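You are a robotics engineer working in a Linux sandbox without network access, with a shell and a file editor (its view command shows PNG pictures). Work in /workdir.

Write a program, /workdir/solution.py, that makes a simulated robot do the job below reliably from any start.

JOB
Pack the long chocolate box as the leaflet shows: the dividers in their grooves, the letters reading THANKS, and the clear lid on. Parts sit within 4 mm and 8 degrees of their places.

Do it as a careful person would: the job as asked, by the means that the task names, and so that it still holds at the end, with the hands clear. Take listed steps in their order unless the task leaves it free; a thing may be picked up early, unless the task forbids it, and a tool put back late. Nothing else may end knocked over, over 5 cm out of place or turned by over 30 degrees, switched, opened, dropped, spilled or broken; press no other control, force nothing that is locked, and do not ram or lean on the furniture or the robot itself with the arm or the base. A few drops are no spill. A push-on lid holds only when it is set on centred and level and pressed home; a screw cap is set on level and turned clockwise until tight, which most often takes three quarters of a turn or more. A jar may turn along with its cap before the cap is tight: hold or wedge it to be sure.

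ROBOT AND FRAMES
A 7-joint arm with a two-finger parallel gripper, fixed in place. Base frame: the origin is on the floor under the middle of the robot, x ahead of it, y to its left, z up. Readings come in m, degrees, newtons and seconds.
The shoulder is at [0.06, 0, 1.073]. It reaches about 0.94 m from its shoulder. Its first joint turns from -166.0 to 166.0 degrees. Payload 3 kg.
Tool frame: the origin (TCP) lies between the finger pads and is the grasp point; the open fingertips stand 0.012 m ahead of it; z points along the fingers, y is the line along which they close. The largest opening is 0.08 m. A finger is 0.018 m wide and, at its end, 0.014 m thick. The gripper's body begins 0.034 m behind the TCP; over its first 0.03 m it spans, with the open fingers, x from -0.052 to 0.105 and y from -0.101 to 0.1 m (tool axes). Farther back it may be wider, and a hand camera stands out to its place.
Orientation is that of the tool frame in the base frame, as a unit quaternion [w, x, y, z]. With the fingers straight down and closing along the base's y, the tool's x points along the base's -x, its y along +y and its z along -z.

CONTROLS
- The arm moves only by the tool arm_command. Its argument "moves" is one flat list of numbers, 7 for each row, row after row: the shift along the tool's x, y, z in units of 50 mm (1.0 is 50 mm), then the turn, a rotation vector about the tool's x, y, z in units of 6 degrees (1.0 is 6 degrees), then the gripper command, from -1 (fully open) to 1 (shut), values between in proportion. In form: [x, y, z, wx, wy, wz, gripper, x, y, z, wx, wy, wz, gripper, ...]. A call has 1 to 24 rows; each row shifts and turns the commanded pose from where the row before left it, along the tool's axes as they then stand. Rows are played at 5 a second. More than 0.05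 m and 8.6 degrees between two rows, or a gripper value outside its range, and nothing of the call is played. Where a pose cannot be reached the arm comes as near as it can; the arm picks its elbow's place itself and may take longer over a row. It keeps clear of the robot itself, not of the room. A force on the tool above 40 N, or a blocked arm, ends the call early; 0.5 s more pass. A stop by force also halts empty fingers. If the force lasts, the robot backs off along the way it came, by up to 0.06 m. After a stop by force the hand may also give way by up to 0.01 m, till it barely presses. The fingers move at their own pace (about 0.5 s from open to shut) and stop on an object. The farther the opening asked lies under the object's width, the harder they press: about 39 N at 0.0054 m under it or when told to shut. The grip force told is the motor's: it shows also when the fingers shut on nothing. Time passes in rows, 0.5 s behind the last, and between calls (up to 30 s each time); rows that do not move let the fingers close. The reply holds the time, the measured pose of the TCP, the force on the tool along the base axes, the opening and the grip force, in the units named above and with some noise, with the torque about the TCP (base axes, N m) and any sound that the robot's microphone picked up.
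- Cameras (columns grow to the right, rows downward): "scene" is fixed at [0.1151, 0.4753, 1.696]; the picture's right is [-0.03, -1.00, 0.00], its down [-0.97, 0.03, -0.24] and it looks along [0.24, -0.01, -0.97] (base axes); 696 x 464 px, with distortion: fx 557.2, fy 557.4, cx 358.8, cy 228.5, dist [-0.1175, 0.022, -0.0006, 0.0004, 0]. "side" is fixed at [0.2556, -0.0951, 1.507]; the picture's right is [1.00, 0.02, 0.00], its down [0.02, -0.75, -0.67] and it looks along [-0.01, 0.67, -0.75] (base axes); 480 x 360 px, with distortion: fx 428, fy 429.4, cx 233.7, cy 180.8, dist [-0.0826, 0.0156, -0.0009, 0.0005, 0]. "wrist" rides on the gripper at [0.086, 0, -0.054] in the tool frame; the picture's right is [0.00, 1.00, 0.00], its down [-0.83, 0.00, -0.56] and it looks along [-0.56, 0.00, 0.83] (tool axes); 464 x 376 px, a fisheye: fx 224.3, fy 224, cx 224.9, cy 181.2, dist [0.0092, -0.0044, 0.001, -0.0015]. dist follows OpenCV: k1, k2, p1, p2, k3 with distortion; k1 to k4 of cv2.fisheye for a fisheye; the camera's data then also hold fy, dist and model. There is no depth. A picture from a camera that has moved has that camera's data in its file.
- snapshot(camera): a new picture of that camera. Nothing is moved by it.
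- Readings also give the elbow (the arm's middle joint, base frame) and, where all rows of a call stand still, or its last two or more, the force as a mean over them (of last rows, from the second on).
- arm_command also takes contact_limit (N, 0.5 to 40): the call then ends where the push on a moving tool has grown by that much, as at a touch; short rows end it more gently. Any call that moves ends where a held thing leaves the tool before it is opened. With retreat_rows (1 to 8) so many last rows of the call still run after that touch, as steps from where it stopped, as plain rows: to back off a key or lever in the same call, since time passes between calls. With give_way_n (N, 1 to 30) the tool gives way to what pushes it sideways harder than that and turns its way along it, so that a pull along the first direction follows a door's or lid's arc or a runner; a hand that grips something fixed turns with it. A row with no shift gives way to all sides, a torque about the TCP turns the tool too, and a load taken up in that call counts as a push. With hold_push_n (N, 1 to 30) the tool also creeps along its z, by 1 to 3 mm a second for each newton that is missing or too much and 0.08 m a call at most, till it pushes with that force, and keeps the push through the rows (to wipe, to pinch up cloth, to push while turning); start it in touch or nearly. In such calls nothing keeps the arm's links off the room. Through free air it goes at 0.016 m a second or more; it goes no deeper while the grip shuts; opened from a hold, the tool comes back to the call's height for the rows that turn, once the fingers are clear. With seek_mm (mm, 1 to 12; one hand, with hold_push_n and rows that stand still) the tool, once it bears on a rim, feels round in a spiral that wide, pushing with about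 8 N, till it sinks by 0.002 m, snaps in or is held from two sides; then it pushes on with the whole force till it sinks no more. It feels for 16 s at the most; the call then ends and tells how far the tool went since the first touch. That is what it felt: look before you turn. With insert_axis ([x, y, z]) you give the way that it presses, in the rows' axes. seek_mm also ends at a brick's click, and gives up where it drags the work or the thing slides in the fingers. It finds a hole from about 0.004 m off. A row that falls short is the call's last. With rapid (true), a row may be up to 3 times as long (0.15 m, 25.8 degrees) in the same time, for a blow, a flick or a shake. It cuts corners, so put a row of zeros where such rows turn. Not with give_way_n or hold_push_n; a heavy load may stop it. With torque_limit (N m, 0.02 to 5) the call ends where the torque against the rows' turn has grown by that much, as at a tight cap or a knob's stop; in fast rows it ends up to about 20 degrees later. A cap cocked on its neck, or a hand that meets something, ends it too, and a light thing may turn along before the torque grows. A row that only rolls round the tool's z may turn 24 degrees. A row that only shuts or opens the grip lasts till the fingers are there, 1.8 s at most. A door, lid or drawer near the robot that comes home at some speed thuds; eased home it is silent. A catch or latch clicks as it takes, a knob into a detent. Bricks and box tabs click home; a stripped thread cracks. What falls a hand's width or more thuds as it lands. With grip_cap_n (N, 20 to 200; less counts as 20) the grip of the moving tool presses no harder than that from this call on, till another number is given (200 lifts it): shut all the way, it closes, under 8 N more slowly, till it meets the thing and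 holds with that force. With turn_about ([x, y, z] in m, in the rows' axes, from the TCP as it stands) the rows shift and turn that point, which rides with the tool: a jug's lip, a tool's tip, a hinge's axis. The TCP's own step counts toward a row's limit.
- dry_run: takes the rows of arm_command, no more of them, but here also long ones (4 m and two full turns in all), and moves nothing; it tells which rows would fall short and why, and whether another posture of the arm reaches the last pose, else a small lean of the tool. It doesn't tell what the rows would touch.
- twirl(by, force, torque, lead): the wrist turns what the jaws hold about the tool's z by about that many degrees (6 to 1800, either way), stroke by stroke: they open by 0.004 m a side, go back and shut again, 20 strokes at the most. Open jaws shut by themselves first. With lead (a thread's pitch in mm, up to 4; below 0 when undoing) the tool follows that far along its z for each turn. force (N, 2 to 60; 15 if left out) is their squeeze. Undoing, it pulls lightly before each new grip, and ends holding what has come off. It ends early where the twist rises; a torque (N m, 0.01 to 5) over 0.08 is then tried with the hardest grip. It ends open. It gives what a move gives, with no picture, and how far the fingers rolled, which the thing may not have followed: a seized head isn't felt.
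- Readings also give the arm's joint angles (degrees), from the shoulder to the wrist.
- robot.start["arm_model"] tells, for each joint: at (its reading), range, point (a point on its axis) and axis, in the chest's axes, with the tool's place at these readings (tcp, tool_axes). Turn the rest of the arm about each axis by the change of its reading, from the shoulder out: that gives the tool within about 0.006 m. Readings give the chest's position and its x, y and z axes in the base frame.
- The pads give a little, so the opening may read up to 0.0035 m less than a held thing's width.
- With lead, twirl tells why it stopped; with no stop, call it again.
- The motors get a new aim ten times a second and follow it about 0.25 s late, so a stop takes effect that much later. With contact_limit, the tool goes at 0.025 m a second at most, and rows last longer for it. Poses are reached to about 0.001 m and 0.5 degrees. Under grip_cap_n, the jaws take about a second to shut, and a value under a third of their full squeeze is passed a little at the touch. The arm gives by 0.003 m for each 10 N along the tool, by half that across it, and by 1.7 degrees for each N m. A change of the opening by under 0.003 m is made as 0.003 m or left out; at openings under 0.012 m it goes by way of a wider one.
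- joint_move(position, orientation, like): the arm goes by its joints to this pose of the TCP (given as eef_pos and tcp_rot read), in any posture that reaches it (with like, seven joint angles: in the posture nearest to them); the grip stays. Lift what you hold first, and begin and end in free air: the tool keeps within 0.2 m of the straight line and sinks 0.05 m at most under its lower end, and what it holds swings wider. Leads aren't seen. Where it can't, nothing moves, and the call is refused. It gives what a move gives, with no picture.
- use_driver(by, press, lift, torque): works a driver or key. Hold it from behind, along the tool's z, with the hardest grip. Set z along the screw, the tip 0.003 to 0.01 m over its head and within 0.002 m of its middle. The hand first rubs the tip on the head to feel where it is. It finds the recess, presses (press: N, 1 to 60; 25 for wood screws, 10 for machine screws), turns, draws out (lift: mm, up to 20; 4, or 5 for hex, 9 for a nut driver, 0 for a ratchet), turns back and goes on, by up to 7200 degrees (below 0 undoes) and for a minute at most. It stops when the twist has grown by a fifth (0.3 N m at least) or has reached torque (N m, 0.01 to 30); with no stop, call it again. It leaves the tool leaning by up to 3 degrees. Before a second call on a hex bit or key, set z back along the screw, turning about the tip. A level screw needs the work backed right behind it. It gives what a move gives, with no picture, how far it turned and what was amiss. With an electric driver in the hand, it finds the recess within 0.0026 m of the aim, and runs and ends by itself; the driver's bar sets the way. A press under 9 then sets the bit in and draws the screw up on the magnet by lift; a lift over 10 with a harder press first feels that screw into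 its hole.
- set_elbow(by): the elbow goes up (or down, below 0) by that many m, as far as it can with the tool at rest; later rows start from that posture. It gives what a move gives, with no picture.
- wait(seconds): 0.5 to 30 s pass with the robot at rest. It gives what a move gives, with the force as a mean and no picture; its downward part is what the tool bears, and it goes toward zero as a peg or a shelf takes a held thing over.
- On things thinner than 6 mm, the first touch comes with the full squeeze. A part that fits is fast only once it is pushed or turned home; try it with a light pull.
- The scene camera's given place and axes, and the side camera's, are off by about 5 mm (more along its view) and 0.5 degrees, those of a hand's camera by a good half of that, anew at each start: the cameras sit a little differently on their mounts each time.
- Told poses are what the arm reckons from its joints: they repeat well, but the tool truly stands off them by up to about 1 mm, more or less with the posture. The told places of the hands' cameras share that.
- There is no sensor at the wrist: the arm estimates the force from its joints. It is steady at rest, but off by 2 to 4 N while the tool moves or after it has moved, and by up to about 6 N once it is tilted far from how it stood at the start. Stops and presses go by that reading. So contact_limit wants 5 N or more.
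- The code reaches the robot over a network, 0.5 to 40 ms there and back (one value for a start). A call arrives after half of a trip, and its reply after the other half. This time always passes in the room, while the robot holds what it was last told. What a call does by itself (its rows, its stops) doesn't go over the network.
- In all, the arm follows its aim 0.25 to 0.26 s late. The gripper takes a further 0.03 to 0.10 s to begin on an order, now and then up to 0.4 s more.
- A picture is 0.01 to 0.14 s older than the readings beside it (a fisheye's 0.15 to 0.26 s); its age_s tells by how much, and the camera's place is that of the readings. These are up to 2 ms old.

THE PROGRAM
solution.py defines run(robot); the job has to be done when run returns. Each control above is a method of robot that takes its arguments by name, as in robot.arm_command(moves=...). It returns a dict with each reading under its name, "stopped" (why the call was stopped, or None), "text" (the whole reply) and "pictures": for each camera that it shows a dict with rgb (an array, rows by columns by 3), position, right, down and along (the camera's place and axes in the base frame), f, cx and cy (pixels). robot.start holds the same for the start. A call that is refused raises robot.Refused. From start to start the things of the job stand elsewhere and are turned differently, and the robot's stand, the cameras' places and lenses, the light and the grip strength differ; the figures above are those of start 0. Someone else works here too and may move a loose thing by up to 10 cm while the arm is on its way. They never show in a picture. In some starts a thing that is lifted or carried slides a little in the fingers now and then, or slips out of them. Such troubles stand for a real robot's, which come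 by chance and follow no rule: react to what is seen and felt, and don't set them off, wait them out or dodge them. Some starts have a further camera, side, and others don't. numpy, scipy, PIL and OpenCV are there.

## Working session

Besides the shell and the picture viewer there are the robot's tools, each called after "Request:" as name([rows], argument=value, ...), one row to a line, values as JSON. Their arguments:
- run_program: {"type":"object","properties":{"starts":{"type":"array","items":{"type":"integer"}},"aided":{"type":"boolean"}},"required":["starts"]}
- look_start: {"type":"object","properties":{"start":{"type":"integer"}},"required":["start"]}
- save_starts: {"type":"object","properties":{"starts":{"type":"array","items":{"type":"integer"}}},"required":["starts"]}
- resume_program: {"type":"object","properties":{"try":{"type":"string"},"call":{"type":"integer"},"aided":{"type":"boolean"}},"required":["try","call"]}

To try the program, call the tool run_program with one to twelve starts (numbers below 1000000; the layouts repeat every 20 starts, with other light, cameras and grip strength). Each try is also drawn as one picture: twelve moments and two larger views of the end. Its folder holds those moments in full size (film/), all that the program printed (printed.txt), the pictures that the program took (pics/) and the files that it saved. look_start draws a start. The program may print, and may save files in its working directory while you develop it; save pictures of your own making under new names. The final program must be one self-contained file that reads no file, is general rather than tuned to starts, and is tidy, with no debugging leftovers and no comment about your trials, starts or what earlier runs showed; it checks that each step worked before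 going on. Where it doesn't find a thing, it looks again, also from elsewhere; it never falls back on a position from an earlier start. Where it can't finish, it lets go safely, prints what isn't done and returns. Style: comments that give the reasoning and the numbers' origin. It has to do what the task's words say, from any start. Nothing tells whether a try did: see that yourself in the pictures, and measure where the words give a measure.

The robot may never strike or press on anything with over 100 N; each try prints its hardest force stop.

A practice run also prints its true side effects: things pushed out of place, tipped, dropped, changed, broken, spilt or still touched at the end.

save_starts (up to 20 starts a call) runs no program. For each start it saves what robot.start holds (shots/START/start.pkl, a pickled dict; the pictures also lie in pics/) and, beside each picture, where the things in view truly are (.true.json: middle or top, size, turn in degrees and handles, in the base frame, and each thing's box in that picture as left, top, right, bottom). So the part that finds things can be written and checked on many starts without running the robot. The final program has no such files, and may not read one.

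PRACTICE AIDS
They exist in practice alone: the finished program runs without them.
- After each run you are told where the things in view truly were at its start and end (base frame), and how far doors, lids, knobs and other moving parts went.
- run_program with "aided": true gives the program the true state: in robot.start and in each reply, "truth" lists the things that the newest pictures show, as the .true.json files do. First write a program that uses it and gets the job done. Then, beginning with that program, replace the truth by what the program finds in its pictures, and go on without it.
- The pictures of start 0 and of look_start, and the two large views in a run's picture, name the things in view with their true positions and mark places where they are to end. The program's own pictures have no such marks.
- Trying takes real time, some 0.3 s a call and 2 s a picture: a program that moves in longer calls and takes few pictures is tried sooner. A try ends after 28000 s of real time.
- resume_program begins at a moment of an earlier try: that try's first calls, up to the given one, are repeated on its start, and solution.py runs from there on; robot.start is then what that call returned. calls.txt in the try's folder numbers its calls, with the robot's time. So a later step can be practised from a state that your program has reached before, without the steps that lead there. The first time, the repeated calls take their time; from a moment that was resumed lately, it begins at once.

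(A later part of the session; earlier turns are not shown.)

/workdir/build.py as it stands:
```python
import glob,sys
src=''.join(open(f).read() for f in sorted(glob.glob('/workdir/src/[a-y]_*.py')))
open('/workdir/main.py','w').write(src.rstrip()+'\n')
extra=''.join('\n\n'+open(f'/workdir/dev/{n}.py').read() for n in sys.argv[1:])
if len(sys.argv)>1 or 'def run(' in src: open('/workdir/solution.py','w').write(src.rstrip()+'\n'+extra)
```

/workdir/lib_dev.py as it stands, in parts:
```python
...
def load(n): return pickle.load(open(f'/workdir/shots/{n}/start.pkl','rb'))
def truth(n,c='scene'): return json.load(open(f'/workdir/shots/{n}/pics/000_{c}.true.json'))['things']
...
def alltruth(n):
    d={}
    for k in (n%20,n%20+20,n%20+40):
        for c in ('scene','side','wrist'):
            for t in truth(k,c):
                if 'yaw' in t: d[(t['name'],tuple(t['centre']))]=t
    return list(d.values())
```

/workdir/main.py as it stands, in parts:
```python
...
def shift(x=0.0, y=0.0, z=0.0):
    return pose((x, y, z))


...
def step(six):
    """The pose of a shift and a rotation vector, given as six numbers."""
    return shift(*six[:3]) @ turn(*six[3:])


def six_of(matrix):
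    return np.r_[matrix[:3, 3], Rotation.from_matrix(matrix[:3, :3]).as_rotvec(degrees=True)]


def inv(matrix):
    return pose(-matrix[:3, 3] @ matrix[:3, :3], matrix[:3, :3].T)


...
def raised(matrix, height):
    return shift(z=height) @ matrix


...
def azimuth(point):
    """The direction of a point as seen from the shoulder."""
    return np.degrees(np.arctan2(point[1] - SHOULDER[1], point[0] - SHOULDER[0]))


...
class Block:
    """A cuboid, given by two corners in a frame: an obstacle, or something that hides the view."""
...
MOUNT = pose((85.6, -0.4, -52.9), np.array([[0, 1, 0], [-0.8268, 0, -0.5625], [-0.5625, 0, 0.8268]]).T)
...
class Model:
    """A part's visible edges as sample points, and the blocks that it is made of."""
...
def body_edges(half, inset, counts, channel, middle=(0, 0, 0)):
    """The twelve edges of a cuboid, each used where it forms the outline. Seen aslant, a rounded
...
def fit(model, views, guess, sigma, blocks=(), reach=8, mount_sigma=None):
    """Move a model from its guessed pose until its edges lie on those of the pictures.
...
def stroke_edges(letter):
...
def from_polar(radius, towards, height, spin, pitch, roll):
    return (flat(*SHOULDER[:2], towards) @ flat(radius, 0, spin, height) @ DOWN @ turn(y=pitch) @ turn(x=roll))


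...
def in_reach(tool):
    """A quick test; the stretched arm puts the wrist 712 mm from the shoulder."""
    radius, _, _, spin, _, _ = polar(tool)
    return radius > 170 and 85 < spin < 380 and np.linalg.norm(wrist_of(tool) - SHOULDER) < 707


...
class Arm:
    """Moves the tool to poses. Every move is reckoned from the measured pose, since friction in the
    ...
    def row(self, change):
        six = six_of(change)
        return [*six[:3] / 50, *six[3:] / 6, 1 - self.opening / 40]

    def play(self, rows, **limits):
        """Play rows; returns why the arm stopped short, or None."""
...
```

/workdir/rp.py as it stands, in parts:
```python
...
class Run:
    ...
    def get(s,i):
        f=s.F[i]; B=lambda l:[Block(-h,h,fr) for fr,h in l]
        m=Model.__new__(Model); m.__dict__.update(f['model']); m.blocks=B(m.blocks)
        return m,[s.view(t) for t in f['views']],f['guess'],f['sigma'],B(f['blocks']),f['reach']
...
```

View /workdir/v/a.png

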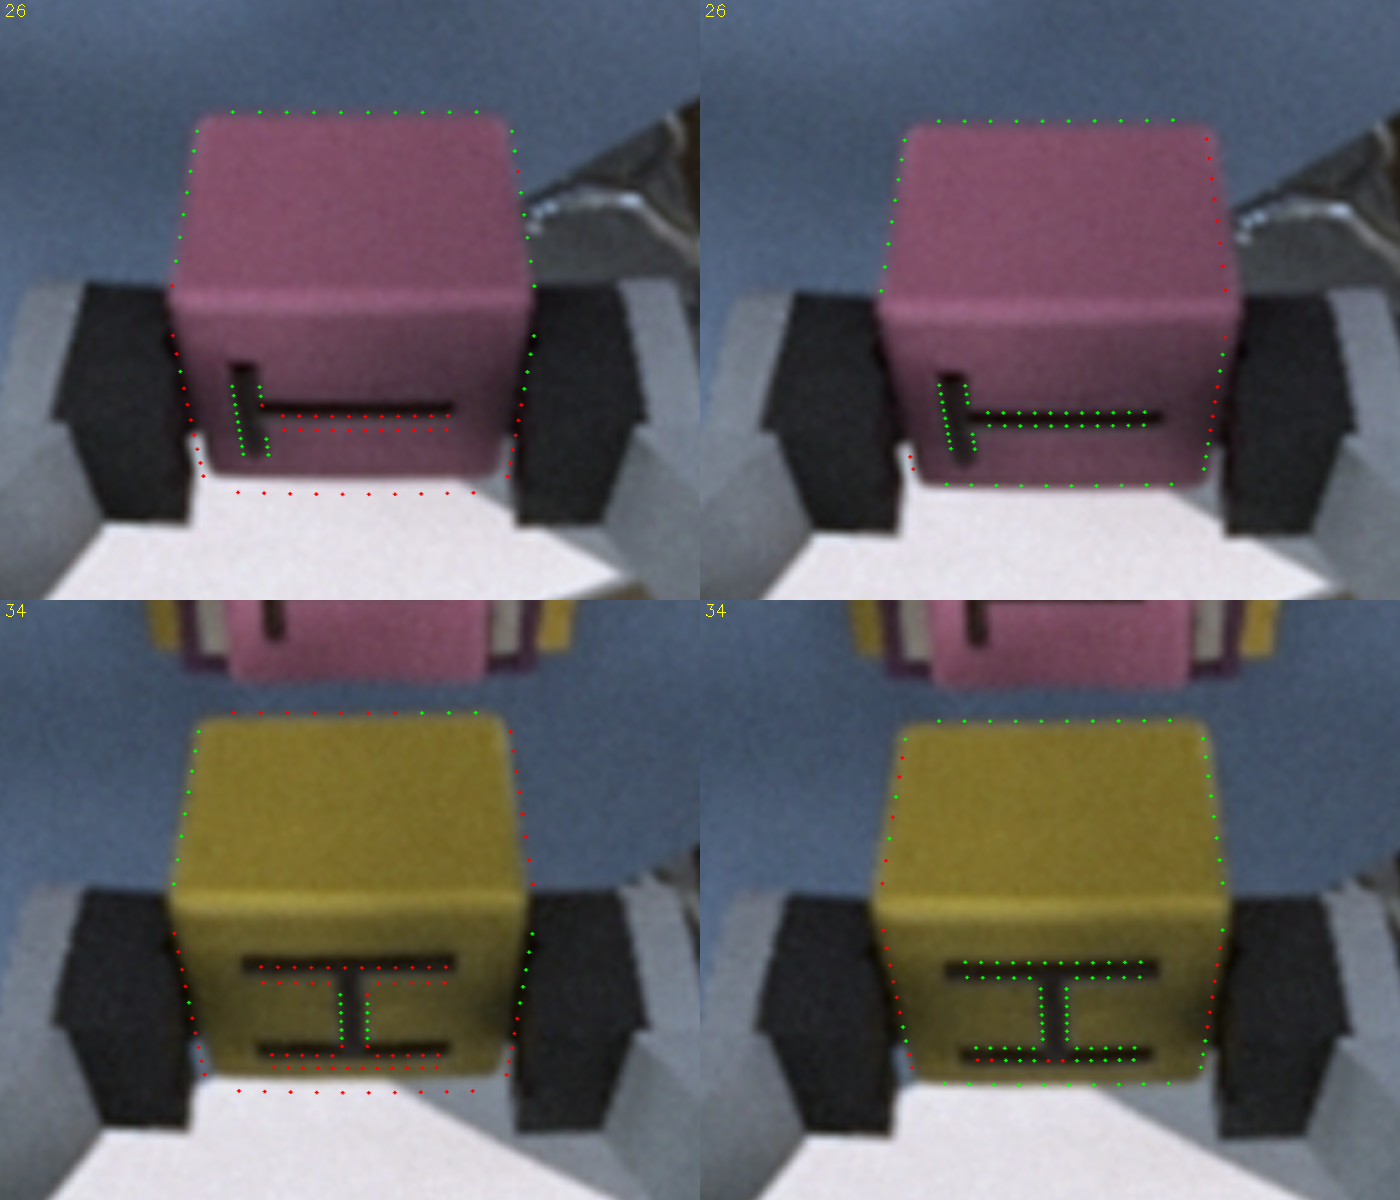

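```bash
cd /workdir && cat > t.py <<'E'
from lib_dev import *
for t in truth(4): print({k:v for k,v in t.items() if k not in('box',)})
E
python t.py; ls runs/011_start4 runs/011_start4/* | head -40; tail -30 runs/011_start4/trace.txt 2>/dev/null | cut -c1-200
```

```text
{'name': 'long chocolate box', 'centre': [0.419, 0.15, 0.729], 'size': [0.231, 0.059, 0.018], 'yaw': -42.0, 'tilt': 0, 'foot_top_z': [0.72, 0.738]}
{'name': 'card divider', 'centre': [0.391, 0.324, 0.743], 'size': [0.038, 0.002, 0.026], 'yaw': -92.0, 'tilt': 0, 'foot_top_z': [0.73, 0.756]}
{'name': 'card divider', 'centre': [0.427, 0.323, 0.743], 'size': [0.038, 0.002, 0.026], 'yaw': -92.0, 'tilt': 0, 'foot_top_z': [0.73, 0.756]}
{'name': 'card divider', 'centre': [0.463, 0.322, 0.743], 'size': [0.038, 0.002, 0.026], 'yaw': -92.0, 'tilt': 0, 'foot_top_z': [0.73, 0.756]}
{'name': 'card divider', 'centre': [0.499, 0.32, 0.743], 'size': [0.038, 0.002, 0.026], 'yaw': -92.0, 'tilt': 0, 'foot_top_z': [0.73, 0.756]}
{'name': 'card divider', 'centre': [0.535, 0.319, 0.743], 'size': [0.038, 0.002, 0.026], 'yaw': -92.0, 'tilt': 0, 'foot_top_z': [0.73, 0.756]}
{'name': 'pink letter chocolate', 'centre': [0.522, -0.034, 0.732], 'size': [0.03, 0.03, 0.025], 'yaw': -86.0, 'tilt': 0, 'foot_top_z': [0.72, 0.745]}
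{'name': 'yellow letter chocolate', 'centre': [0.396, -0.227, 0.737], 'size': [0.03, 0.03, 0.025], 'yaw': 162.0, 'tilt': 15, 'foot_top_z': [0.72, 0.754]}
{'name': 'green letter chocolate', 'centre': [0.33, -0.177, 0.732], 'size': [0.03, 0.03, 0.025], 'yaw': -90.0, 'tilt': 0, 'foot_top_z': [0.72, 0.745]}
{'name': 'blue letter chocolate', 'centre': [0.595, -0.068, 0.732], 'size': [0.03, 0.03, 0.025], 'yaw': 64.0, 'tilt': 0, 'foot_top_z': [0.72, 0.745]}
{'name': 'orange letter chocolate', 'centre': [0.409, 0.013, 0.732], 'size': [0.03, 0.03, 0.025], 'yaw': 148.0, 'tilt': 0, 'foot_top_z': [0.72, 0.745]}
{'name': 'purple letter chocolate', 'centre': [0.446, -0.111, 0.74], 'size': [0.03, 0.03, 0.025], 'yaw': -152.0, 'tilt': 0, 'foot_top_z': [0.728, 0.753]}
{'name': 'clear chocolate box lid', 'centre': [0.589, 0.09, 0.736], 'size': [0.222, 0.05, 0.032], 'yaw': -90.0, 'tilt': 0, 'foot_top_z': [0.72, 0.752]}
{'name': 'divider rack', 'centre': [0.463, 0.322, 0.729], 'size': [0.06, 0.18, 0.018], 'yaw': -92.0, 'tilt': 0, 'foot_top_z': [0.72, 0.738]}
runs/011_start4/calls.txt
runs/011_start4/film.png
runs/011_start4/fits.pkl
runs/011_start4/printed.txt
runs/011_start4/solution.py
runs/011_start4/trace.txt

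runs/011_start4:
calls.txt
film
film.png
fits.pkl
pics
printed.txt
solution.py
trace.txt

runs/011_start4/film:
00_0s.png
01_18s.png
02_37s.png
03_58s.png
04_75s.png
05_92s.png
06_104s.png
07_123s.png
08_147s.png
09_176s.png
10_211s.png
11_239s.png

runs/011_start4/pics:
000_scene.json
000_scene.png
000_side.json
000_side.png
000_wrist.json
000_wrist.png
004_wrist.json
004_wrist.png
194 pic35 arm_command place_letter/lift/move rows=3 t=224.0 p=[0.3911, 0.1866, 0.8062] f=[-0.7, 0.7, 0.5] w=0.0292   
      miss [-0.3  0.8  0.3  0.   0.   0. ]
195 pic35 dry_run place_letter/look_over/look_from/way_to/accepts rows=1 t=None p=None f=None w=None   
196 pic35 arm_command place_letter/look_over/look_from/move rows=3 t=225.2 p=[0.3528, 0.2194, 0.7956] f=[-0.5, 1.0, 1.4] w=0.0292   
      miss [-0.1  0.3 -0.6  0.  -0.2 -0.2]
197 pic36 snapshot place_letter/look_over/look_from rows=0 t=None p=None f=None w=None   
198 pic36 arm_command place_letter/move rows=3 t=226.5 p=[0.3906, 0.1866, 0.7946] f=[0.7, 0.8, 0.2] w=0.0292   
      miss [-0.4  0.2  0.4  0.1  0.1  0.2]
199 pic36 arm_command place_letter/close_in/move rows=2 t=227.4 p=[0.3916, 0.1863, 0.7934] f=[0.5, 0.9, 0.8] w=0.0292   
      miss [ 0.5 -0.3 -0.4 -0.1 -0.4  0. ]
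200 pic36 arm_command place_letter/close_in/move rows=2 t=228.3 p=[0.3903, 0.1866, 0.7869] f=[0.7, 1.2, 0.7] w=0.0292   
      miss [-0.7  0.4  0.2  0.1  0.1  0. ]
201 pic36 arm_command place_letter/move rows=11 t=230.0 p=[0.3913, 0.1864, 0.7767] f=[-0.1, 1.0, 2.7] w=0.0292 stopped in row 6: the force on the tool changed by as much as was asked; the commanded po
      miss [ -0.4  -0.1 -19.7   0.1   0.1   0. ]
202 pic36 arm_command place_letter/lift/move rows=4 t=231.3 p=[0.3909, 0.1865, 0.806] f=[0.5, -0.3, -0.7] w=0.0292   
      miss [-0.3  0.2  0.7  0.   0.   0. ]
203 pic36 dry_run place_letter/look_over/look_from/way_to/accepts rows=1 t=None p=None f=None w=None   
204 pic36 arm_command place_letter/look_over/look_from/move rows=3 t=232.5 p=[0.3527, 0.2195, 0.7949] f=[0.8, 1.6, 1.2] w=0.0292   
      miss [-0.6  0.5  0.1  0.1  0.1 -0.5]
205 pic37 snapshot place_letter/look_over/look_from rows=0 t=None p=None f=None w=None   
206 pic37 arm_command place_letter/move rows=3 t=233.8 p=[0.3908, 0.1865, 0.7951] f=[-0.3, 0.3, 0.3] w=0.0292   
      miss [ 0.1  0.1 -0.1 -0.2 -0.2  0.2]
207 pic37 arm_command place_letter/close_in/move rows=2 t=234.7 p=[0.3908, 0.1864, 0.7931] f=[-0.3, 0.9, 0.3] w=0.0292   
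      miss [ 0.1  0.1 -0.5 -0.  -0.2  0.2]
208 pic37 arm_command place_letter/close_in/move rows=2 t=235.6 p=[0.391, 0.1868, 0.7858] f=[0.7, 0.2, 0.4] w=0.0292   
      miss [ 0.1 -0.3  0.8  0.1  0.2 -0.3]
209 pic37 arm_command place_letter/move rows=11 t=237.3 p=[0.3919, 0.1865, 0.7767] f=[-1.4, -0.5, 3.0] w=0.0292 stopped in row 6: the force on the tool changed by as much as was asked; the commanded p
      miss [  0.3  -0.6 -20.1   0.1   0.2  -0.3]
210 pic37 arm_command place_letter/lift/move rows=4 t=238.6 p=[0.391, 0.1865, 0.8062] f=[0.1, 0.9, -1.4] w=0.029   
      miss [-0.7  0.6  0.5  0.   0.1 -0. ]
```

```bash
cd /workdir && grep -v dry_run runs/011_start4/trace.txt | sed -n 20,110p | cut -c1-150 | paste -sd' ' | sed 's/ \([0-9]* pic\)/\n\1/g' | sed 's/arm_command //; s/  */ /g' | cut -c1-190; tail -5 runs/011_start4/calls.txt | cut -c1-400
```

```text
19 pic6 snapshot calibrate/look_from rows=0 t=None p=None f=None w=None 
21 pic6 calibrate/look_from/move rows=16 t=26.1 p=[0.4012, 0.1627, 0.8226] f=[1.0, 0.0, 0.2] w=0.08 miss [ 0. 0.1 0.7 -0.2 0. -0.3]
22 pic7 snapshot calibrate/look_from rows=0 t=None p=None f=None w=None 
23 pic7 place_divider/fetch_divider/set_opening rows=2 t=31.6 p=[0.4012, 0.1628, 0.8226] f=[0.7, 0.1, 0.1] w=0.0131 
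25 pic7 place_divider/fetch_divider/look_over/look_from/move rows=11 t=34.3 p=[0.3909, 0.37, 0.7956] f=[0.9, 1.0, 0.1] w=0.0131 miss [-0.1 0.2 -0.6 0. 0.2 -0.1]
26 pic8 snapshot place_divider/fetch_divider/look_over/look_from rows=0 t=None p=None f=None w=None 
27 pic8 place_divider/fetch_divider/pick/move rows=4 t=35.8 p=[0.3907, 0.3246, 0.7761] f=[1.4, 1.5, 1.0] w=0.0131 miss [-0.1 0.3 0.3 0.1 -0.1 0.1]
28 pic8 place_divider/fetch_divider/pick/move rows=6 t=37.5 p=[0.391, 0.3243, 0.7528] f=[0.0, 1.8, 1.9] w=0.0131 miss [ 0.2 -0. -0.4 0.1 -0.1 0.1]
29 pic8 place_divider/fetch_divider/pick/set_opening rows=2 t=39.5 p=[0.3911, 0.3243, 0.7529] f=[0.0, 2.1, 1.9] w=0.0016 
30 pic8 place_divider/fetch_divider/lift/move rows=4 t=40.9 p=[0.3909, 0.3241, 0.795] f=[-0.5, 1.7, 0.4] w=0.0016 miss [ 0.2 0.2 -0. 0. 0. 0. ]
32 pic8 place_divider/look_over/look_from/move rows=7 t=42.8 p=[0.3998, 0.2342, 0.7949] f=[-0.5, 2.6, 0.1] w=0.0016 miss [-0.3 -0.6 0.1 -0.2 -0.1 -0.3]
33 pic9 snapshot place_divider/look_over/look_from rows=0 t=None p=None f=None w=None 
34 pic9 place_divider/move rows=3 t=44.1 p=[0.3663, 0.1987, 0.7882] f=[0.1, 1.3, 0.9] w=0.0016 miss [-0.5 0.6 0.1 0. 0.3 0.2]
35 pic9 place_divider/close_in/move rows=2 t=45.0 p=[0.3658, 0.1975, 0.7786] f=[-1.2, 0.9, 1.7] w=0.0016 miss [ 0.8 0.1 -0.1 -0.1 -0.2 -0.2]
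36 pic9 place_divider/close_in/move rows=2 t=45.9 p=[0.366, 0.1981, 0.7719] f=[-1.1, 0.7, 1.7] w=0.0016 miss [0.1 0.4 0.5 0. 0.3 0.2]
37 pic9 place_divider/close_in/move rows=2 t=46.9 p=[0.3668, 0.1982, 0.769] f=[0.3, 1.0, 0.9] w=0.0016 miss [-0.3 -0.1 -0.6 -0.1 -0.2 -0.2]
38 pic9 place_divider/move rows=17 t=50.8 p=[0.3676, 0.1982, 0.7477] f=[0.1, 0.8, 0.7] w=0.0016 miss [-0.7 -0.7 0.5 0.3 -0. 0. ]
39 pic9 place_divider/release/set_opening rows=2 t=51.9 p=[0.3676, 0.1982, 0.7478] f=[-0.3, 1.1, 1.0] w=0.0145 
40 pic9 place_divider/release/lift/move rows=5 t=53.4 p=[0.3679, 0.198, 0.7947] f=[0.7, 1.2, 0.2] w=0.0145 miss [-0. -0.4 0.3 0. 0. 0. ]
42 pic9 place_divider/look_over/look_from/move rows=3 t=54.6 p=[0.4272, 0.2119, 0.8259] f=[-0.5, 2.2, 0.6] w=0.0145 miss [ 0.3 -0.2 -1.2 0. -0. 0. ]
43 pic10 snapshot place_divider/look_over/look_from rows=0 t=None p=None f=None w=None 
44 pic10 place_divider/fetch_divider/set_opening rows=2 t=55.7 p=[0.4269, 0.212, 0.8258] f=[-0.3, 1.8, 0.8] w=0.0145 
46 pic10 place_divider/fetch_divider/look_over/look_from/move rows=7 t=57.6 p=[0.4286, 0.3736, 0.7954] f=[1.5, 1.1, -0.2] w=0.0145 miss [-0.4 0.1 -0.4 -0.3 -0.3 -0.1]
47 pic11 snapshot place_divider/fetch_divider/look_over/look_from rows=0 t=None p=None f=None w=None 
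48 pic11 place_divider/fetch_divider/pick/move rows=4 t=59.1 p=[0.4276, 0.3237, 0.7762] f=[0.0, 1.4, 0.3] w=0.0145 miss [-0.1 -0.6 0.3 0.2 0.1 0.1]
49 pic11 place_divider/fetch_divider/pick/move rows=6 t=60.8 p=[0.4265, 0.3236, 0.7527] f=[0.6, 0.3, 0.9] w=0.0145 miss [ 0.1 0.4 -0.2 0.2 0.1 -0.1]
50 pic11 place_divider/fetch_divider/pick/set_opening rows=2 t=62.6 p=[0.4265, 0.3234, 0.7529] f=[0.7, 0.0, 1.3] w=0.0016 
51 pic11 place_divider/fetch_divider/lift/move rows=4 t=64.0 p=[0.4265, 0.3237, 0.7949] f=[-0.1, 1.8, 1.1] w=0.0016 miss [-0.3 0. 0.1 0. 0. 0. ]
53 pic11 place_divider/look_over/look_from/move rows=7 t=65.9 p=[0.4277, 0.2116, 0.7947] f=[-0.3, 1.2, 0.1] w=0.0016 miss [ 0.8 0.1 0.3 -0. 0.1 -0. ]
54 pic12 snapshot place_divider/look_over/look_from rows=0 t=None p=None f=None w=None 
55 pic12 place_divider/move rows=3 t=67.2 p=[0.3966, 0.1763, 0.7883] f=[0.2, 1.8, 0.9] w=0.0016 miss [-0.6 -0.7 -0.1 0.2 -0.2 0.1]
56 pic12 place_divider/close_in/move rows=2 t=68.1 p=[0.3948, 0.1771, 0.7782] f=[0.1, 1.4, 1.3] w=0.0016 miss [-0. 1.2 0.1 -0.2 0.1 -0.1]
57 pic12 place_divider/close_in/move rows=2 t=69.0 p=[0.396, 0.176, 0.7721] f=[-1.9, 1.8, 0.7] w=0.0016 miss [-0. -0.5 0.2 0.1 -0.1 0.1]
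58 pic12 place_divider/close_in/move rows=2 t=70.0 p=[0.3952, 0.1761, 0.7686] f=[-1.6, 2.3, 2.1] w=0.0016 miss [ 0.5 0.2 -0.3 0.1 -0.1 0.1]
59 pic12 place_divider/move rows=16 t=73.7 p=[0.3959, 0.1766, 0.7476] f=[-0.2, 1.0, 0.9] w=0.0016 miss [-0.2 0. 0.6 -0.1 -0. 0. ]
60 pic12 place_divider/release/set_opening rows=2 t=74.8 p=[0.3959, 0.1766, 0.7476] f=[-0.3, 0.9, 1.2] w=0.0145 
61 pic12 place_divider/release/lift/move rows=5 t=76.4 p=[0.3959, 0.1769, 0.7953] f=[-0.7, 1.7, -0.1] w=0.0145 miss [-0.2 0.2 -0.3 0. 0. 0. ]
63 pic12 place_divider/look_over/look_from/move rows=3 t=77.5 p=[0.4561, 0.1908, 0.8252] f=[-0.4, 1.0, 0.8] w=0.0145 miss [-0.5 -0.6 0.1 -0.1 0.3 -0. ]
64 pic13 snapshot place_divider/look_over/look_from rows=0 t=None p=None f=None w=None 
65 pic13 place_divider/fetch_divider/set_opening rows=2 t=78.6 p=[0.4559, 0.1908, 0.8252] f=[-0.6, 0.9, 0.7] w=0.0145 
67 pic13 place_divider/fetch_divider/look_over/look_from/move rows=9 t=81.0 p=[0.4637, 0.3727, 0.7945] f=[0.2, -0.5, 0.5] w=0.0145 miss [-0.3 1. 0.5 0. 0.2 -0.2]
68 pic14 snapshot place_divider/fetch_divider/look_over/look_from rows=0 t=None p=None f=None w=None 
69 pic14 place_divider/fetch_divider/pick/move rows=4 t=82.4 p=[0.4629, 0.3224, 0.7768] f=[-1.1, 0.7, 0.6] w=0.0145 miss [ 0.4 -0.2 -0.4 0.2 -0.3 0.3]
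70 pic14 place_divider/fetch_divider/pick/move rows=6 t=84.1 p=[0.4624, 0.323, 0.7526] f=[0.5, 0.4, 1.0] w=0.0145 miss [-0.2 0.3 -0.2 0. 0.2 -0.2]
71 pic14 place_divider/fetch_divider/pick/set_opening rows=2 t=86.0 p=[0.4624, 0.323, 0.7527] f=[0.4, 0.4, 0.8] w=0.0016 
72 pic14 place_divider/fetch_divider/lift/move rows=4 t=87.3 p=[0.4627, 0.3229, 0.7946] f=[0.7, 1.3, -0.2] w=0.0016 miss [ 0.1 -0.3 0.4 0. 0. 0. ]
74 pic14 place_divider/look_over/look_from/move rows=7 t=89.3 p=[0.457, 0.1905, 0.7946] f=[0.2, 1.7, 0.7] w=0.0016 miss [-0.2 0. 0.4 0.1 0.2 -0. ]
75 pic15 snapshot place_divider/look_over/look_from rows=0 t=None p=None f=None w=None 
76 pic15 place_divider/move rows=3 t=90.5 p=[0.4223, 0.1531, 0.7887] f=[0.9, 1.0, 0.1] w=0.0016 miss [ 0.6 0.3 -0.3 -0.3 -0.3 -0.2]
77 pic15 place_divider/close_in/move rows=2 t=91.4 p=[0.4234, 0.153, 0.7786] f=[-0.7, -0.4, 0.5] w=0.0016 miss [-0.1 -0.6 -0.3 0.2 0.1 -0. ]
78 pic15 place_divider/close_in/move rows=2 t=92.4 p=[0.4229, 0.1542, 0.772] f=[0.5, 1.4, 0.0] w=0.0016 miss [-0.7 0.5 0.2 0.1 0.1 -0.1]
79 pic15 place_divider/close_in/move rows=2 t=93.3 p=[0.4222, 0.1531, 0.7682] f=[-0.4, 0.9, 0.8] w=0.0016 miss [ 0.6 0.3 0.2 -0. 0.2 0.5]
80 pic15 place_divider/move rows=16 t=97.0 p=[0.4237, 0.1532, 0.7483] f=[-0.1, 0.9, 0.9] w=0.0016 miss [-0.2 -0.7 -0.1 -0.2 0. -0.1]
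81 pic15 place_divider/release/set_opening rows=2 t=98.2 p=[0.4237, 0.1533, 0.7484] f=[0.0, 0.6, 1.1] w=0.0145 
82 pic15 place_divider/release/lift/move rows=5 t=99.7 p=[0.4224, 0.1533, 0.7948] f=[-0.2, 0.1, 0.8] w=0.0145 miss [ 0.9 1. 0.2 0.2 -0.1 -0. ]
206 233.8 s arm_command
207 234.7 s arm_command
208 235.6 s arm_command
209 237.3 s arm_command
210 238.6 s arm_command
```

```bash
cd /workdir && cat > dev/exp.py <<'E'
def run(robot):
    np.set_printoptions(suppress=True,linewidth=200,precision=2)
    arm=Arm(robot); cmd=[arm.tool.copy()]
    def go(*goals,stride=45,still=1):
        rows=[];here=cmd[0]
        for goal in goals:
            start,six=here,six_of(inv(here)@goal)
            count=int(max(np.linalg.norm(six[:3])/stride,np.linalg.norm(six[3:])/8))+1
            for i in range(count):
                there=start@step(six*(i+1)/count); rows.append(arm.row(inv(here)@there)); here=there
        arm.play(rows+[arm.row(np.eye(4))]*still); cmd[0]=here
        return six_of(inv(here)@arm.tool)
    rng=np.random.default_rng(0); out=[]
    az=azimuth(arm.tool[:3,3])
    for k in range(8):
        T=from_polar(rng.uniform(330,480),az-rng.uniform(40,60),330,rng.uniform(150,300),rng.uniform(0,10),0)
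        r={}
        go(raised(T,40)@shift(-40,0,0))
        r['arr']=go(raised(T,30))
        r['d1']=go(raised(T,20)); r['d2']=go(raised(T,14)); r['d3']=go(raised(T,8),stride=2); r['d4']=go(T,stride=2)
        r['wait']=go(T,still=5)
        r['rep']=go(raised(T,40)@shift(-40,0,0),raised(T,30),raised(T,8))
        r['rep2']=go(raised(T,40)@shift(-40,0,0),raised(T,30),raised(T,8))
        r['dith']=go(*[raised(T,8)@step(np.array([1,1,1,.2,.2,.2])*a) for a in (2,-1.5,1,-.7,.4,-.2,0)])
        r['dd']=go(T,stride=2)
        c=r['dd']*[1,1,1,0,0,0]
        r['it']=go(raised(T,8)@step(-c),T@step(-c),stride=4)-c
        out.append(r)
    for n in out[0]:
        a=np.array([r[n] for r in out]); print(n,'rms',np.sqrt((a**2).mean(0)),'mean',a.mean(0)[:3])
    import pickle; pickle.dump(out,open('e.pkl','wb'))
E
python build.py exp
```

```text
(no output)
```

Request:
run_program(starts=[4])

```text
start 4: the program ran to its end; ended at 149 s after 96 calls; force stops 0; side effects: none; picture: runs/012_start4/film.png
truly, at the start (base frame, m): long chocolate box middle [0.419, 0.15, 0.729], turned -42.0 degrees; card divider middle [0.391, 0.324, 0.743], turned -92.0 degrees; card divider middle [0.427, 0.323, 0.743], turned -92.0 degrees; card divider middle [0.463, 0.322, 0.743], turned -92.0 degrees; card divider middle [0.499, 0.32, 0.743], turned -92.0 degrees; card divider middle [0.535, 0.319, 0.743], turned -92.0 degrees; pink letter chocolate middle [0.522, -0.034, 0.732], turned -86.0 degrees; yellow letter chocolate middle [0.396, -0.227, 0.737], turned 162.0 degrees; green letter chocolate middle [0.33, -0.177, 0.732], turned -90.0 degrees; blue letter chocolate middle [0.595, -0.068, 0.732], turned 64.0 degrees; orange letter chocolate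 middle [0.409, 0.013, 0.732], turned 148.0 degrees; purple letter chocolate middle [0.446, -0.111, 0.74], turned -152.0 degrees; clear chocolate box lid middle [0.589, 0.09, 0.736], turned -90.0 degrees; divider rack middle [0.463, 0.322, 0.729], turned -92.0 degrees
truly, at the end (base frame, m): long chocolate box middle [0.419, 0.15, 0.729], turned -42.0 degrees; card divider middle [0.391, 0.324, 0.743], turned -92.0 degrees; card divider middle [0.427, 0.323, 0.743], turned -92.0 degrees; card divider middle [0.463, 0.322, 0.743], turned -92.0 degrees; card divider middle [0.499, 0.32, 0.743], turned -92.0 degrees; card divider middle [0.535, 0.319, 0.743], turned -92.0 degrees; pink letter chocolate middle [0.522, -0.034, 0.732], turned -86.0 degrees; yellow letter chocolate middle [0.396, -0.227, 0.737], turned 162.0 degrees; green letter chocolate middle [0.33, -0.177, 0.732], turned -90.0 degrees; blue letter chocolate middle [0.595, -0.068, 0.732], turned 64.0 degrees; orange letter chocolate middle [0.409, 0.013, 0.732], turned 148.0 degrees; purple letter chocolate middle [0.446, -0.111, 0.74], turned -152.0 degrees; clear chocolate box lid middle [0.589, 0.09, 0.736], turned -90.0 degrees; chocolate leaflet middle [0.745, 0.056, 0.853], turned -92.0 degrees; setting board middle [0.465, -0.145, 0.724], turned -90.0 degrees; divider rack middle [0.463, 0.322, 0.729], turned -92.0 degrees
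arr rms [0.8  0.36 0.67 0.14 0.15 0.13] mean [-0.59  0.02  0.46]
d1 rms [0.43 0.25 0.52 0.14 0.13 0.15] mean [-0.3  -0.03  0.27]
d2 rms [0.45 0.33 0.41 0.13 0.15 0.14] mean [-0.36 -0.09  0.05]
d3 rms [0.36 0.34 0.51 0.13 0.13 0.14] mean [-0.3  -0.12  0.37]
d4 rms [0.43 0.41 0.6  0.15 0.13 0.14] mean [-0.38 -0.14  0.2 ]
wait rms [0.44 0.43 0.51 0.14 0.14 0.15] mean [-0.4  -0.14  0.09]
rep rms [0.36 0.31 0.64 0.12 0.11 0.15] mean [-0.25 -0.02  0.38]
rep2 rms [0.45 0.13 0.51 0.11 0.09 0.15] mean [-0.1   0.08  0.3 ]
dith rms [0.58 0.4  0.61 0.06 0.11 0.16] mean [-0.45 -0.08  0.36]
dd rms [0.45 0.43 0.53 0.07 0.11 0.14] mean [-0.39 -0.07  0.24]
it rms [0.31 0.34 0.37 0.07 0.11 0.14] mean [0.09 0.05 0.23]
```

```bash
cd /workdir && cat > t.py <<'E'
import pickle,numpy as np
np.set_printoptions(suppress=True,linewidth=200,precision=1)
o=pickle.load(open('runs/012_start4/e.pkl','rb'))
for n in o[0]: print(f'{n:5}',' | '.join(' '.join(f'{x:4.1f}' for x in r[n][:3]) for r in o))
E
python t.py
```

```text
arr    0.1  0.2  0.1 | -0.1 -0.0 -0.2 | -0.9 -0.7  0.2 | -1.3 -0.1  0.7 | -1.1  0.5  0.5 | -0.8 -0.2  0.6 | -0.9  0.5  0.2 |  0.3 -0.1  1.5
d1    -0.2  0.3 -0.3 | -0.2  0.0 -0.3 | -0.7 -0.5  0.1 | -0.1 -0.2  0.3 | -0.9  0.4  0.4 | -0.1 -0.1  0.2 | -0.2  0.0  0.7 | -0.0 -0.1  1.1
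d2     0.0  0.3  0.0 | -0.1 -0.0 -0.2 | -0.6 -0.6 -0.0 | -0.5 -0.6 -0.4 | -0.8  0.3 -0.2 | -0.3 -0.2 -0.2 | -0.4  0.1  0.6 | -0.1 -0.1  0.8
d3    -0.3  0.3 -0.2 | -0.2  0.2 -0.0 | -0.3 -0.6  0.7 | -0.6 -0.5  0.3 | -0.5  0.2  0.5 | -0.5 -0.4  0.5 | -0.2 -0.3  0.3 |  0.1 -0.0  1.0
d4    -0.2  0.6 -0.7 | -0.2  0.1 -0.2 | -0.6 -0.8 -0.2 | -0.6 -0.6  0.4 | -0.5 -0.0 -0.1 | -0.5 -0.2  0.8 | -0.4 -0.2  0.9 | -0.1 -0.1  0.8
wait  -0.2  0.6 -0.7 | -0.2  0.1 -0.3 | -0.6 -0.8 -0.2 | -0.6 -0.7  0.2 | -0.5 -0.0 -0.2 | -0.5 -0.2  0.5 | -0.3 -0.2  0.8 | -0.1 -0.1  0.7
rep    0.3  0.2  0.0 | -0.5 -0.2 -0.2 | -0.1 -0.3  0.2 | -0.2 -0.6 -0.3 | -0.3 -0.0  0.7 | -0.2  0.4  0.6 | -0.6  0.1  0.8 | -0.4  0.3  1.3
rep2   0.3  0.2 -0.5 | -0.6  0.1  0.0 |  0.0  0.1  0.2 | -0.0 -0.0  0.6 |  0.2  0.0  0.2 | -0.1 -0.1  0.3 | -0.9  0.1  0.6 |  0.4  0.2  0.9
dith  -0.2  0.5 -0.6 | -0.6 -0.1  0.3 | -0.7 -0.5  0.5 | -0.8 -0.6 -0.0 | -0.2  0.3  0.2 |  0.3  0.1  0.8 | -1.0  0.2  1.2 | -0.3 -0.5  0.5
dd    -0.0  0.4 -0.7 | -0.5 -0.4 -0.1 | -0.4 -0.7 -0.0 | -0.5 -0.7  0.3 | -0.7  0.1  0.2 | -0.1  0.4  0.8 | -0.6  0.2  0.6 | -0.2  0.0  0.8
it    -0.1 -0.1  0.6 | -0.3  0.5  0.3 | -0.1 -0.5  0.3 |  0.7 -0.0 -0.4 |  0.1  0.5  0.4 |  0.0  0.3  0.2 |  0.3 -0.2  0.5 |  0.1 -0.1  0.0
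```

```bash
cd /workdir && cat > t.py <<'E'
from rp import *
r=Run('011_start4')
def lm(letter,half,inset,pip):
    M.PIPING=pip
    return Model(body_edges(np.array(half),inset,(10,10,8),letter)+stroke_edges(letter),[Block(2-np.array(half),np.array(half)-2)])
for half,inset,pip in (((15,15,12.5),.45,12.9),((15,15,12),.45,12.4),((15,15,12),.6,12.4),((15,15,12),.75,12.4),((15,15,12),.6,12.2)):
  print(half,inset,pip)
  for i,L in ((32,'T'),(41,'H'),(34,'T'),(43,'H')):
    m,vs,g,s,b,_=r.get(i); v=vs[0]
    if i in(34,43): v.hand=v.hand[:7]
    W,sh=fit(lm(L,half,inset,pip),[v],g,(5,5,5,3,3,3),b,8)
    print('  ',i,round(sh,2),six_of(inv(g)@W).round(1),W[:3,3].round(1), (inv(v.tool)@W)[:3,3].round(1))
print(six_of(inv(MOUNT)@v.mount))
E
python build.py log; python t.py
```

```text
(15, 15, 12.5) 0.45 12.9
   32 0.84 [ 1.2  0.2  1.9  1.3  1.1 -1.1] [522.9 -34.   14.4] [51.4 -0.1 60.8]
   41 0.86 [ 0.5  1.   0.8  1.4  0.5 -0.1] [ 396.3 -226.8   17. ] [ 46.9 -12.6  60.1]
   34 0.74 [-0.   0.5 -1.9  0.6 -2.4 -1.2] [321.1 244.4  59.7] [ 0.4 -0.5 15.6]
   43 0.85 [-4.1  0.2 -4.1 -0.7  0.3  1.6] [346.9 225.7  55. ] [-3.9 -0.2 18.8]
(15, 15, 12) 0.45 12.4
   32 0.86 [ 1.5  0.4  3.   2.4  0.9 -1.2] [523.1 -34.2  15.5] [51.7 -0.3 59.7]
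   41 0.92 [ 0.8  0.2  2.  -2.1  0.2  0.8] [ 396.2 -226.2   18.4] [ 47.2 -11.8  58.9]
   34 0.82 [-1.   0.5 -1.9  0.1 -2.2 -0.7] [320.3 245.   59.7] [-0.6 -0.5 15.6]
   43 0.85 [-2.4  0.2 -2.5 -0.3 -0.5  1.3] [348.2 224.6  56.5] [-2.1 -0.2 17.2]
(15, 15, 12) 0.6 12.4
   32 0.82 [ 1.7  0.3  3.9  2.5  1.  -1.4] [523.1 -34.5  16.4] [52.  -0.2 58.8]
   41 0.82 [ 0.9  1.   2.2  2.  -0.2 -0.3] [ 395.9 -227.    18.3] [ 47.3 -12.7  58.8]
   34 0.8 [-0.3  0.4 -1.4  0.3 -1.6 -0.7] [320.8 244.4  60.2] [ 0.2 -0.4 15.1]
   43 0.84 [-1.5  0.3 -1.9 -0.2 -0.4  1.2] [348.9 224.1  57.2] [-1.3 -0.3 16.6]
(15, 15, 12) 0.75 12.4
   32 0.78 [ 2.   0.1  4.6  1.9  1.  -1.3] [522.9 -34.7  17.1] [52.2  0.  58. ]
   41 0.81 [ 1.2  1.   2.9  2.5 -0.5 -0.3] [ 395.5 -227.1   19. ] [ 47.7 -12.7  58.1]
   34 0.78 [ 0.4  0.2 -0.9 -0.2 -0.9 -0.1] [321.2 243.9  60.7] [ 0.8 -0.2 14.6]
   43 0.87 [-0.7  0.2 -1.3 -0.3 -0.3  1.2] [349.5 223.5  57.8] [-0.5 -0.2 16. ]
(15, 15, 12) 0.6 12.2
   32 0.81 [ 1.7  0.3  3.8  2.4  0.8 -1.3] [523.1 -34.4  16.3] [51.9 -0.2 58.9]
   41 0.84 [ 0.9  1.   2.3  1.7 -0.3 -0.2] [ 395.9 -227.    18.4] [ 47.3 -12.6  58.7]
   34 0.8 [-0.1  0.4 -1.1  0.4 -2.4 -0.8] [321.  244.3  60.5] [ 0.4 -0.4 14.8]
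   43 0.82 [-1.4  0.2 -1.7 -0.4 -0.8  1.4] [349.  223.9  57.4] [-1.1 -0.2 16.4]
[ 1.41498219  0.70524354  0.13882544 -0.25640745  0.44043865  0.01580422]
```

```bash
cd /workdir && cat > t.py <<'E'
from rp import *
for n in range(20):
    T=alltruth(n); P={}
    for t in T: P.setdefault(t['name'],[]).append(t)
    rr=lambda t:np.hypot(t['centre'][0]-.06,t['centre'][1])*1000
    cards=sorted(rr(t) for t in P['card divider']); rk=P['divider rack'][0]; bx=P['long chocolate box'][0]; ld=P['clear chocolate box lid'][0]
    az=lambda t:azimuth(np.array(t['centre'])*1000)
    lets=[t for t in T if 'letter' in t['name']]
    print(n,'cards',round(cards[0]),round(cards[-1]),'rel yaw',round((rk['yaw']-az(rk))%180),'| box',round(rr(bx)),round((bx['yaw']-az(bx))%180),'| lid',round(rr(ld)),round((ld['yaw']-az(ld))%180),'| letters',round(min(map(rr,lets))),round(max(map(rr,lets))),'tilts',[t['tilt'] for t in lets if t['tilt']],len(lets))
E
python t.py
```

```text
0 cards 681 792 rel yaw 51 | box 583 53 | lid 705 83 | letters 420 714 tilts [] 7
1 cards 612 752 rel yaw 75 | box 630 74 | lid 523 69 | letters 424 723 tilts [20] 8
2 cards 547 678 rel yaw 66 | box 703 147 | lid 692 74 | letters 431 704 tilts [19] 6
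3 cards 396 497 rel yaw 45 | box 319 62 | lid 513 76 | letters 204 396 tilts [19, 18] 6
4 cards 463 572 rel yaw 49 | box 389 115 | lid 537 80 | letters 323 539 tilts [15, 15] 8
5 cards 465 562 rel yaw 43 | box 380 144 | lid 548 85 | letters 257 589 tilts [19] 8
6 cards 528 651 rel yaw 58 | box 490 76 | lid 592 89 | letters 308 630 tilts [18, 90] 8
7 cards 693 797 rel yaw 46 | box 619 60 | lid 726 76 | letters 454 682 tilts [] 7Traceback (most recent call last):
  File "/workdir/t.py", line 6, in <module>
    cards=sorted(rr(t) for t in P['card divider']); rk=P['divider rack'][0]; bx=P['long chocolate box'][0]; ld=P['clear chocolate box lid'][0]
                                                       ~^^^^^^^^^^^^^^^^
KeyError: 'divider rack'
```

```bash
cd /workdir && sed -i "s/rk=P\['divider rack'\]\[0\]/rk=P['card divider'][0]/" t.py && python t.py | tail -12; python - <<'E'
import sys; sys.path.insert(0,'/workdir')
from rp import *
for z in (33,75):
  for r in range(780,830,2):
    if not in_reach(from_polar(r,30,z,230,0,0)): print(z,r); break
E
```

```text
8 cards 722 838 rel yaw 50 | box 686 80 | lid 767 81 | letters 491 617 tilts [19] 7
9 cards 623 696 rel yaw 25 | box 595 58 | lid 679 72 | letters 386 801 tilts [] 8
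10 cards 639 757 rel yaw 51 | box 540 79 | lid 678 86 | letters 430 668 tilts [] 7
11 cards 622 734 rel yaw 47 | box 576 70 | lid 678 71 | letters 428 634 tilts [18] 6
12 cards 573 690 rel yaw 51 | box 728 146 | lid 721 77 | letters 417 752 tilts [23] 7
13 cards 586 730 rel yaw 87 | box 435 1 | lid 623 69 | letters 312 716 tilts [] 8
14 cards 728 822 rel yaw 36 | box 690 55 | lid 789 72 | letters 487 749 tilts [21] 9
15 cards 649 784 rel yaw 65 | box 426 83 | lid 728 77 | letters 538 640 tilts [] 9
16 cards 399 491 rel yaw 33 | box 427 81 | lid 556 83 | letters 282 592 tilts [] 6
17 cards 623 691 rel yaw 22 | box 531 178 | lid 721 77 | letters 441 747 tilts [] 8
18 cards 631 764 rel yaw 64 | box 505 142 | lid 672 76 | letters 349 725 tilts [21] 6
19 cards 581 686 rel yaw 42 | box 482 68 | lid 656 75 | letters 379 614 tilts [21] 6
33 786
75 792
```

```bash
cd /workdir && cat > t.py <<'E'
from rp import *
for n in range(20):
    T=alltruth(n); print(n,[(t['name'][-7:],t['centre'],t['size'],t['yaw']) for t in T if 'leaflet' in t['name']][:1], sorted(set(t['name'][-6:] for t in T if 'letter' not in t['name'])))
print(truth(4,'side')[-1], len(truth(4,'side')))
E
python t.py | cut -c1-200; cat t_survey.py | head -40; grep -l leaflet shots/*/pics/*.true.json | wc -l
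```

```text
0 [] [' board', 'ivider', 'ox lid', 'r rack', 'te box']
1 [] [' board', 'carton', 'ivider', 'ox lid', 'r rack', 'te box']
2 [] [' board', 'carton', 'ivider', 'ox lid', 'r rack', 'te box']
3 [('leaflet', [0.699, 0.12, 0.853], [0.42, 0.193, 0.265], -90.0)] [' board', 'eaflet', 'ivider', 'ox lid', 'r rack', 'te box']
4 [('leaflet', [0.745, 0.057, 0.853], [0.42, 0.193, 0.265], -92.0)] [' board', 'eaflet', 'ivider', 'ox lid', 'r rack', 'te box']
5 [('leaflet', [0.618, -0.443, 0.853], [0.42, 0.193, 0.265], -135.0)] [' board', 'carton', 'eaflet', 'ivider', 'ox lid', 'r rack', 'te box']
6 [('leaflet', [0.799, 0.12, 0.853], [0.42, 0.193, 0.265], -90.0)] [' board', 'carton', 'eaflet', 'ivider', 'ox lid', 'r rack', 'te box']
7 [] [' board', 'ivider', 'ox lid', 'r rack', 'te box']
8 [] [' board', 'ivider', 'ox lid', 'te box']
9 [] [' board', 'carton', 'ivider', 'ox lid', 'r rack', 'te box']
10 [] [' board', 'ivider', 'ox lid', 'r rack', 'te box']
11 [('leaflet', [0.401, 0.782, 0.853], [0.42, 0.193, 0.265], -44.0)] [' board', 'eaflet', 'ivider', 'ox lid', 'r rack', 'te box']
12 [('leaflet', [0.548, 0.716, 0.853], [0.42, 0.193, 0.265], -46.0)] [' board', 'eaflet', 'ivider', 'ox lid', 'r rack', 'te box']
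13 [('leaflet', [0.462, 0.655, 0.853], [0.42, 0.193, 0.265], -46.0)] [' board', 'carton', 'eaflet', 'ivider', 'ox lid', 'te box']
14 [] ['ivider', 'ox lid', 'r rack', 'te box']
15 [] [' board', 'carton', 'ivider', 'ox lid', 'r rack', 'te box']
16 [('leaflet', [0.593, -0.471, 0.853], [0.42, 0.193, 0.265], -135.0)] [' board', 'carton', 'eaflet', 'ivider', 'ox lid', 'r rack', 'te box']
17 [] [' board', 'carton', 'ivider', 'ox lid', 'r rack', 'te box']
18 [('leaflet', [0.503, 0.686, 0.853], [0.42, 0.193, 0.265], -47.0)] [' board', 'eaflet', 'ivider', 'ox lid', 'r rack', 'te box']
19 [('leaflet', [0.843, 0.158, 0.853], [0.42, 0.193, 0.265], -91.0)] [' board', 'eaflet', 'ivider', 'ox lid', 'r rack', 'te box']
{'name': 'divider rack', 'centre': [0.463, 0.322, 0.729], 'size': [0.06, 0.18, 0.018], 'yaw': -92.0, 'tilt': 0, 'foot_top_z': [0.72, 0.738], 'box': [164, 143, 232, 177]} 14
from lib_dev import *
import main as M, time, sys
from main import *
ims=[]
_fit=M.fit
def lf(*a,**k):
    r=_fit(*a,**k); Q.append(round(r[1],2)); return r
M.fit=lf
def err(W,t,sym=180):
    if W is None: return None
    return tuple(int(x) for x in np.round([*(W[:2,3]-np.array(t['centre'][:2])*1e3),(heading_of(W)-t['yaw']+sym/2)%sym-sym/2]))
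for d in sorted(glob.glob(sys.argv[1])):
    s=int(d.split('start')[1]); t0=time.time(); Q=[]
    T={t['name'].split()[0] if 'lid' not in t['name'] else 'lid':t for t in alltruth(s)}
    p=pics(d,'scene')[0]; c=(p['position']+p['along']*(.72-p['position'][2])/p['along'][2])[:2]*1e3
    vs=[View(p,80,MOUNT,1) for p in pics(d)[1:4]]
    g=np.median([table_gain(v,c) for v in vs],0)
    for v in vs: v.balance(table_gain(v,c))
    ch=Chart(vs,c); L=find_leaflet(ch)
    if L is not None: ch.hide(LEAFLET.at(L)[:1])
    B=find_box(ch); taken=ch.covered(B,125,40) if B is not None else np.zeros(ch.xy.shape[:2],bool)
    R=find_rack(ch,taken)
    if R is not None: taken|=ch.covered(R,40,100)
    D=find_lid(ch,taken); area=bare_table(ch)
    al=(ndimage.distance_transform_edt(~area)<32)&~taken
    o={}
    for l,n in zip(WORD,'pink yellow green blue orange purple'.split()):
        f=find_letter(ch,l,al); o[l]=[int(np.linalg.norm(x-np.array(T[n]['centre'][:2])*1e3)) for x in f]
    print(s,'leaf',L is not None and (err(L@shift(y=96.5),T['chocolate'],360) if 'chocolate' in T else 'ok'),'box',err(B,T['long']),'rack',err(R,T['divider']) if 'divider' in T else R is not None,'lid',err(D,T['lid']),o,round(time.time()-t0,1)); print('    ',*Q)
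    im=np.dstack([ch.layer(lambda v:v.rgb[...,k],10) for k in range(3)]).clip(0,255).astype(np.uint8).copy()
    im[area^ndimage.binary_erosion(area)]=(0,255,0)
    for W,m in ((L,LEAFLET),(B,BOX),(R,RACK),(D,LID_MODEL)):
        if W is not None:
            for q in (apply(W,m.points)[:,:2]-ch.origin)/ch.CELL:
                if 0<q.min() and q.max()<479: im[int(q[1]+.5),int(q[0]+.5)]=(255,0,0)
    ims.append(im)
save('a.png',grid(ims,4))
48
```

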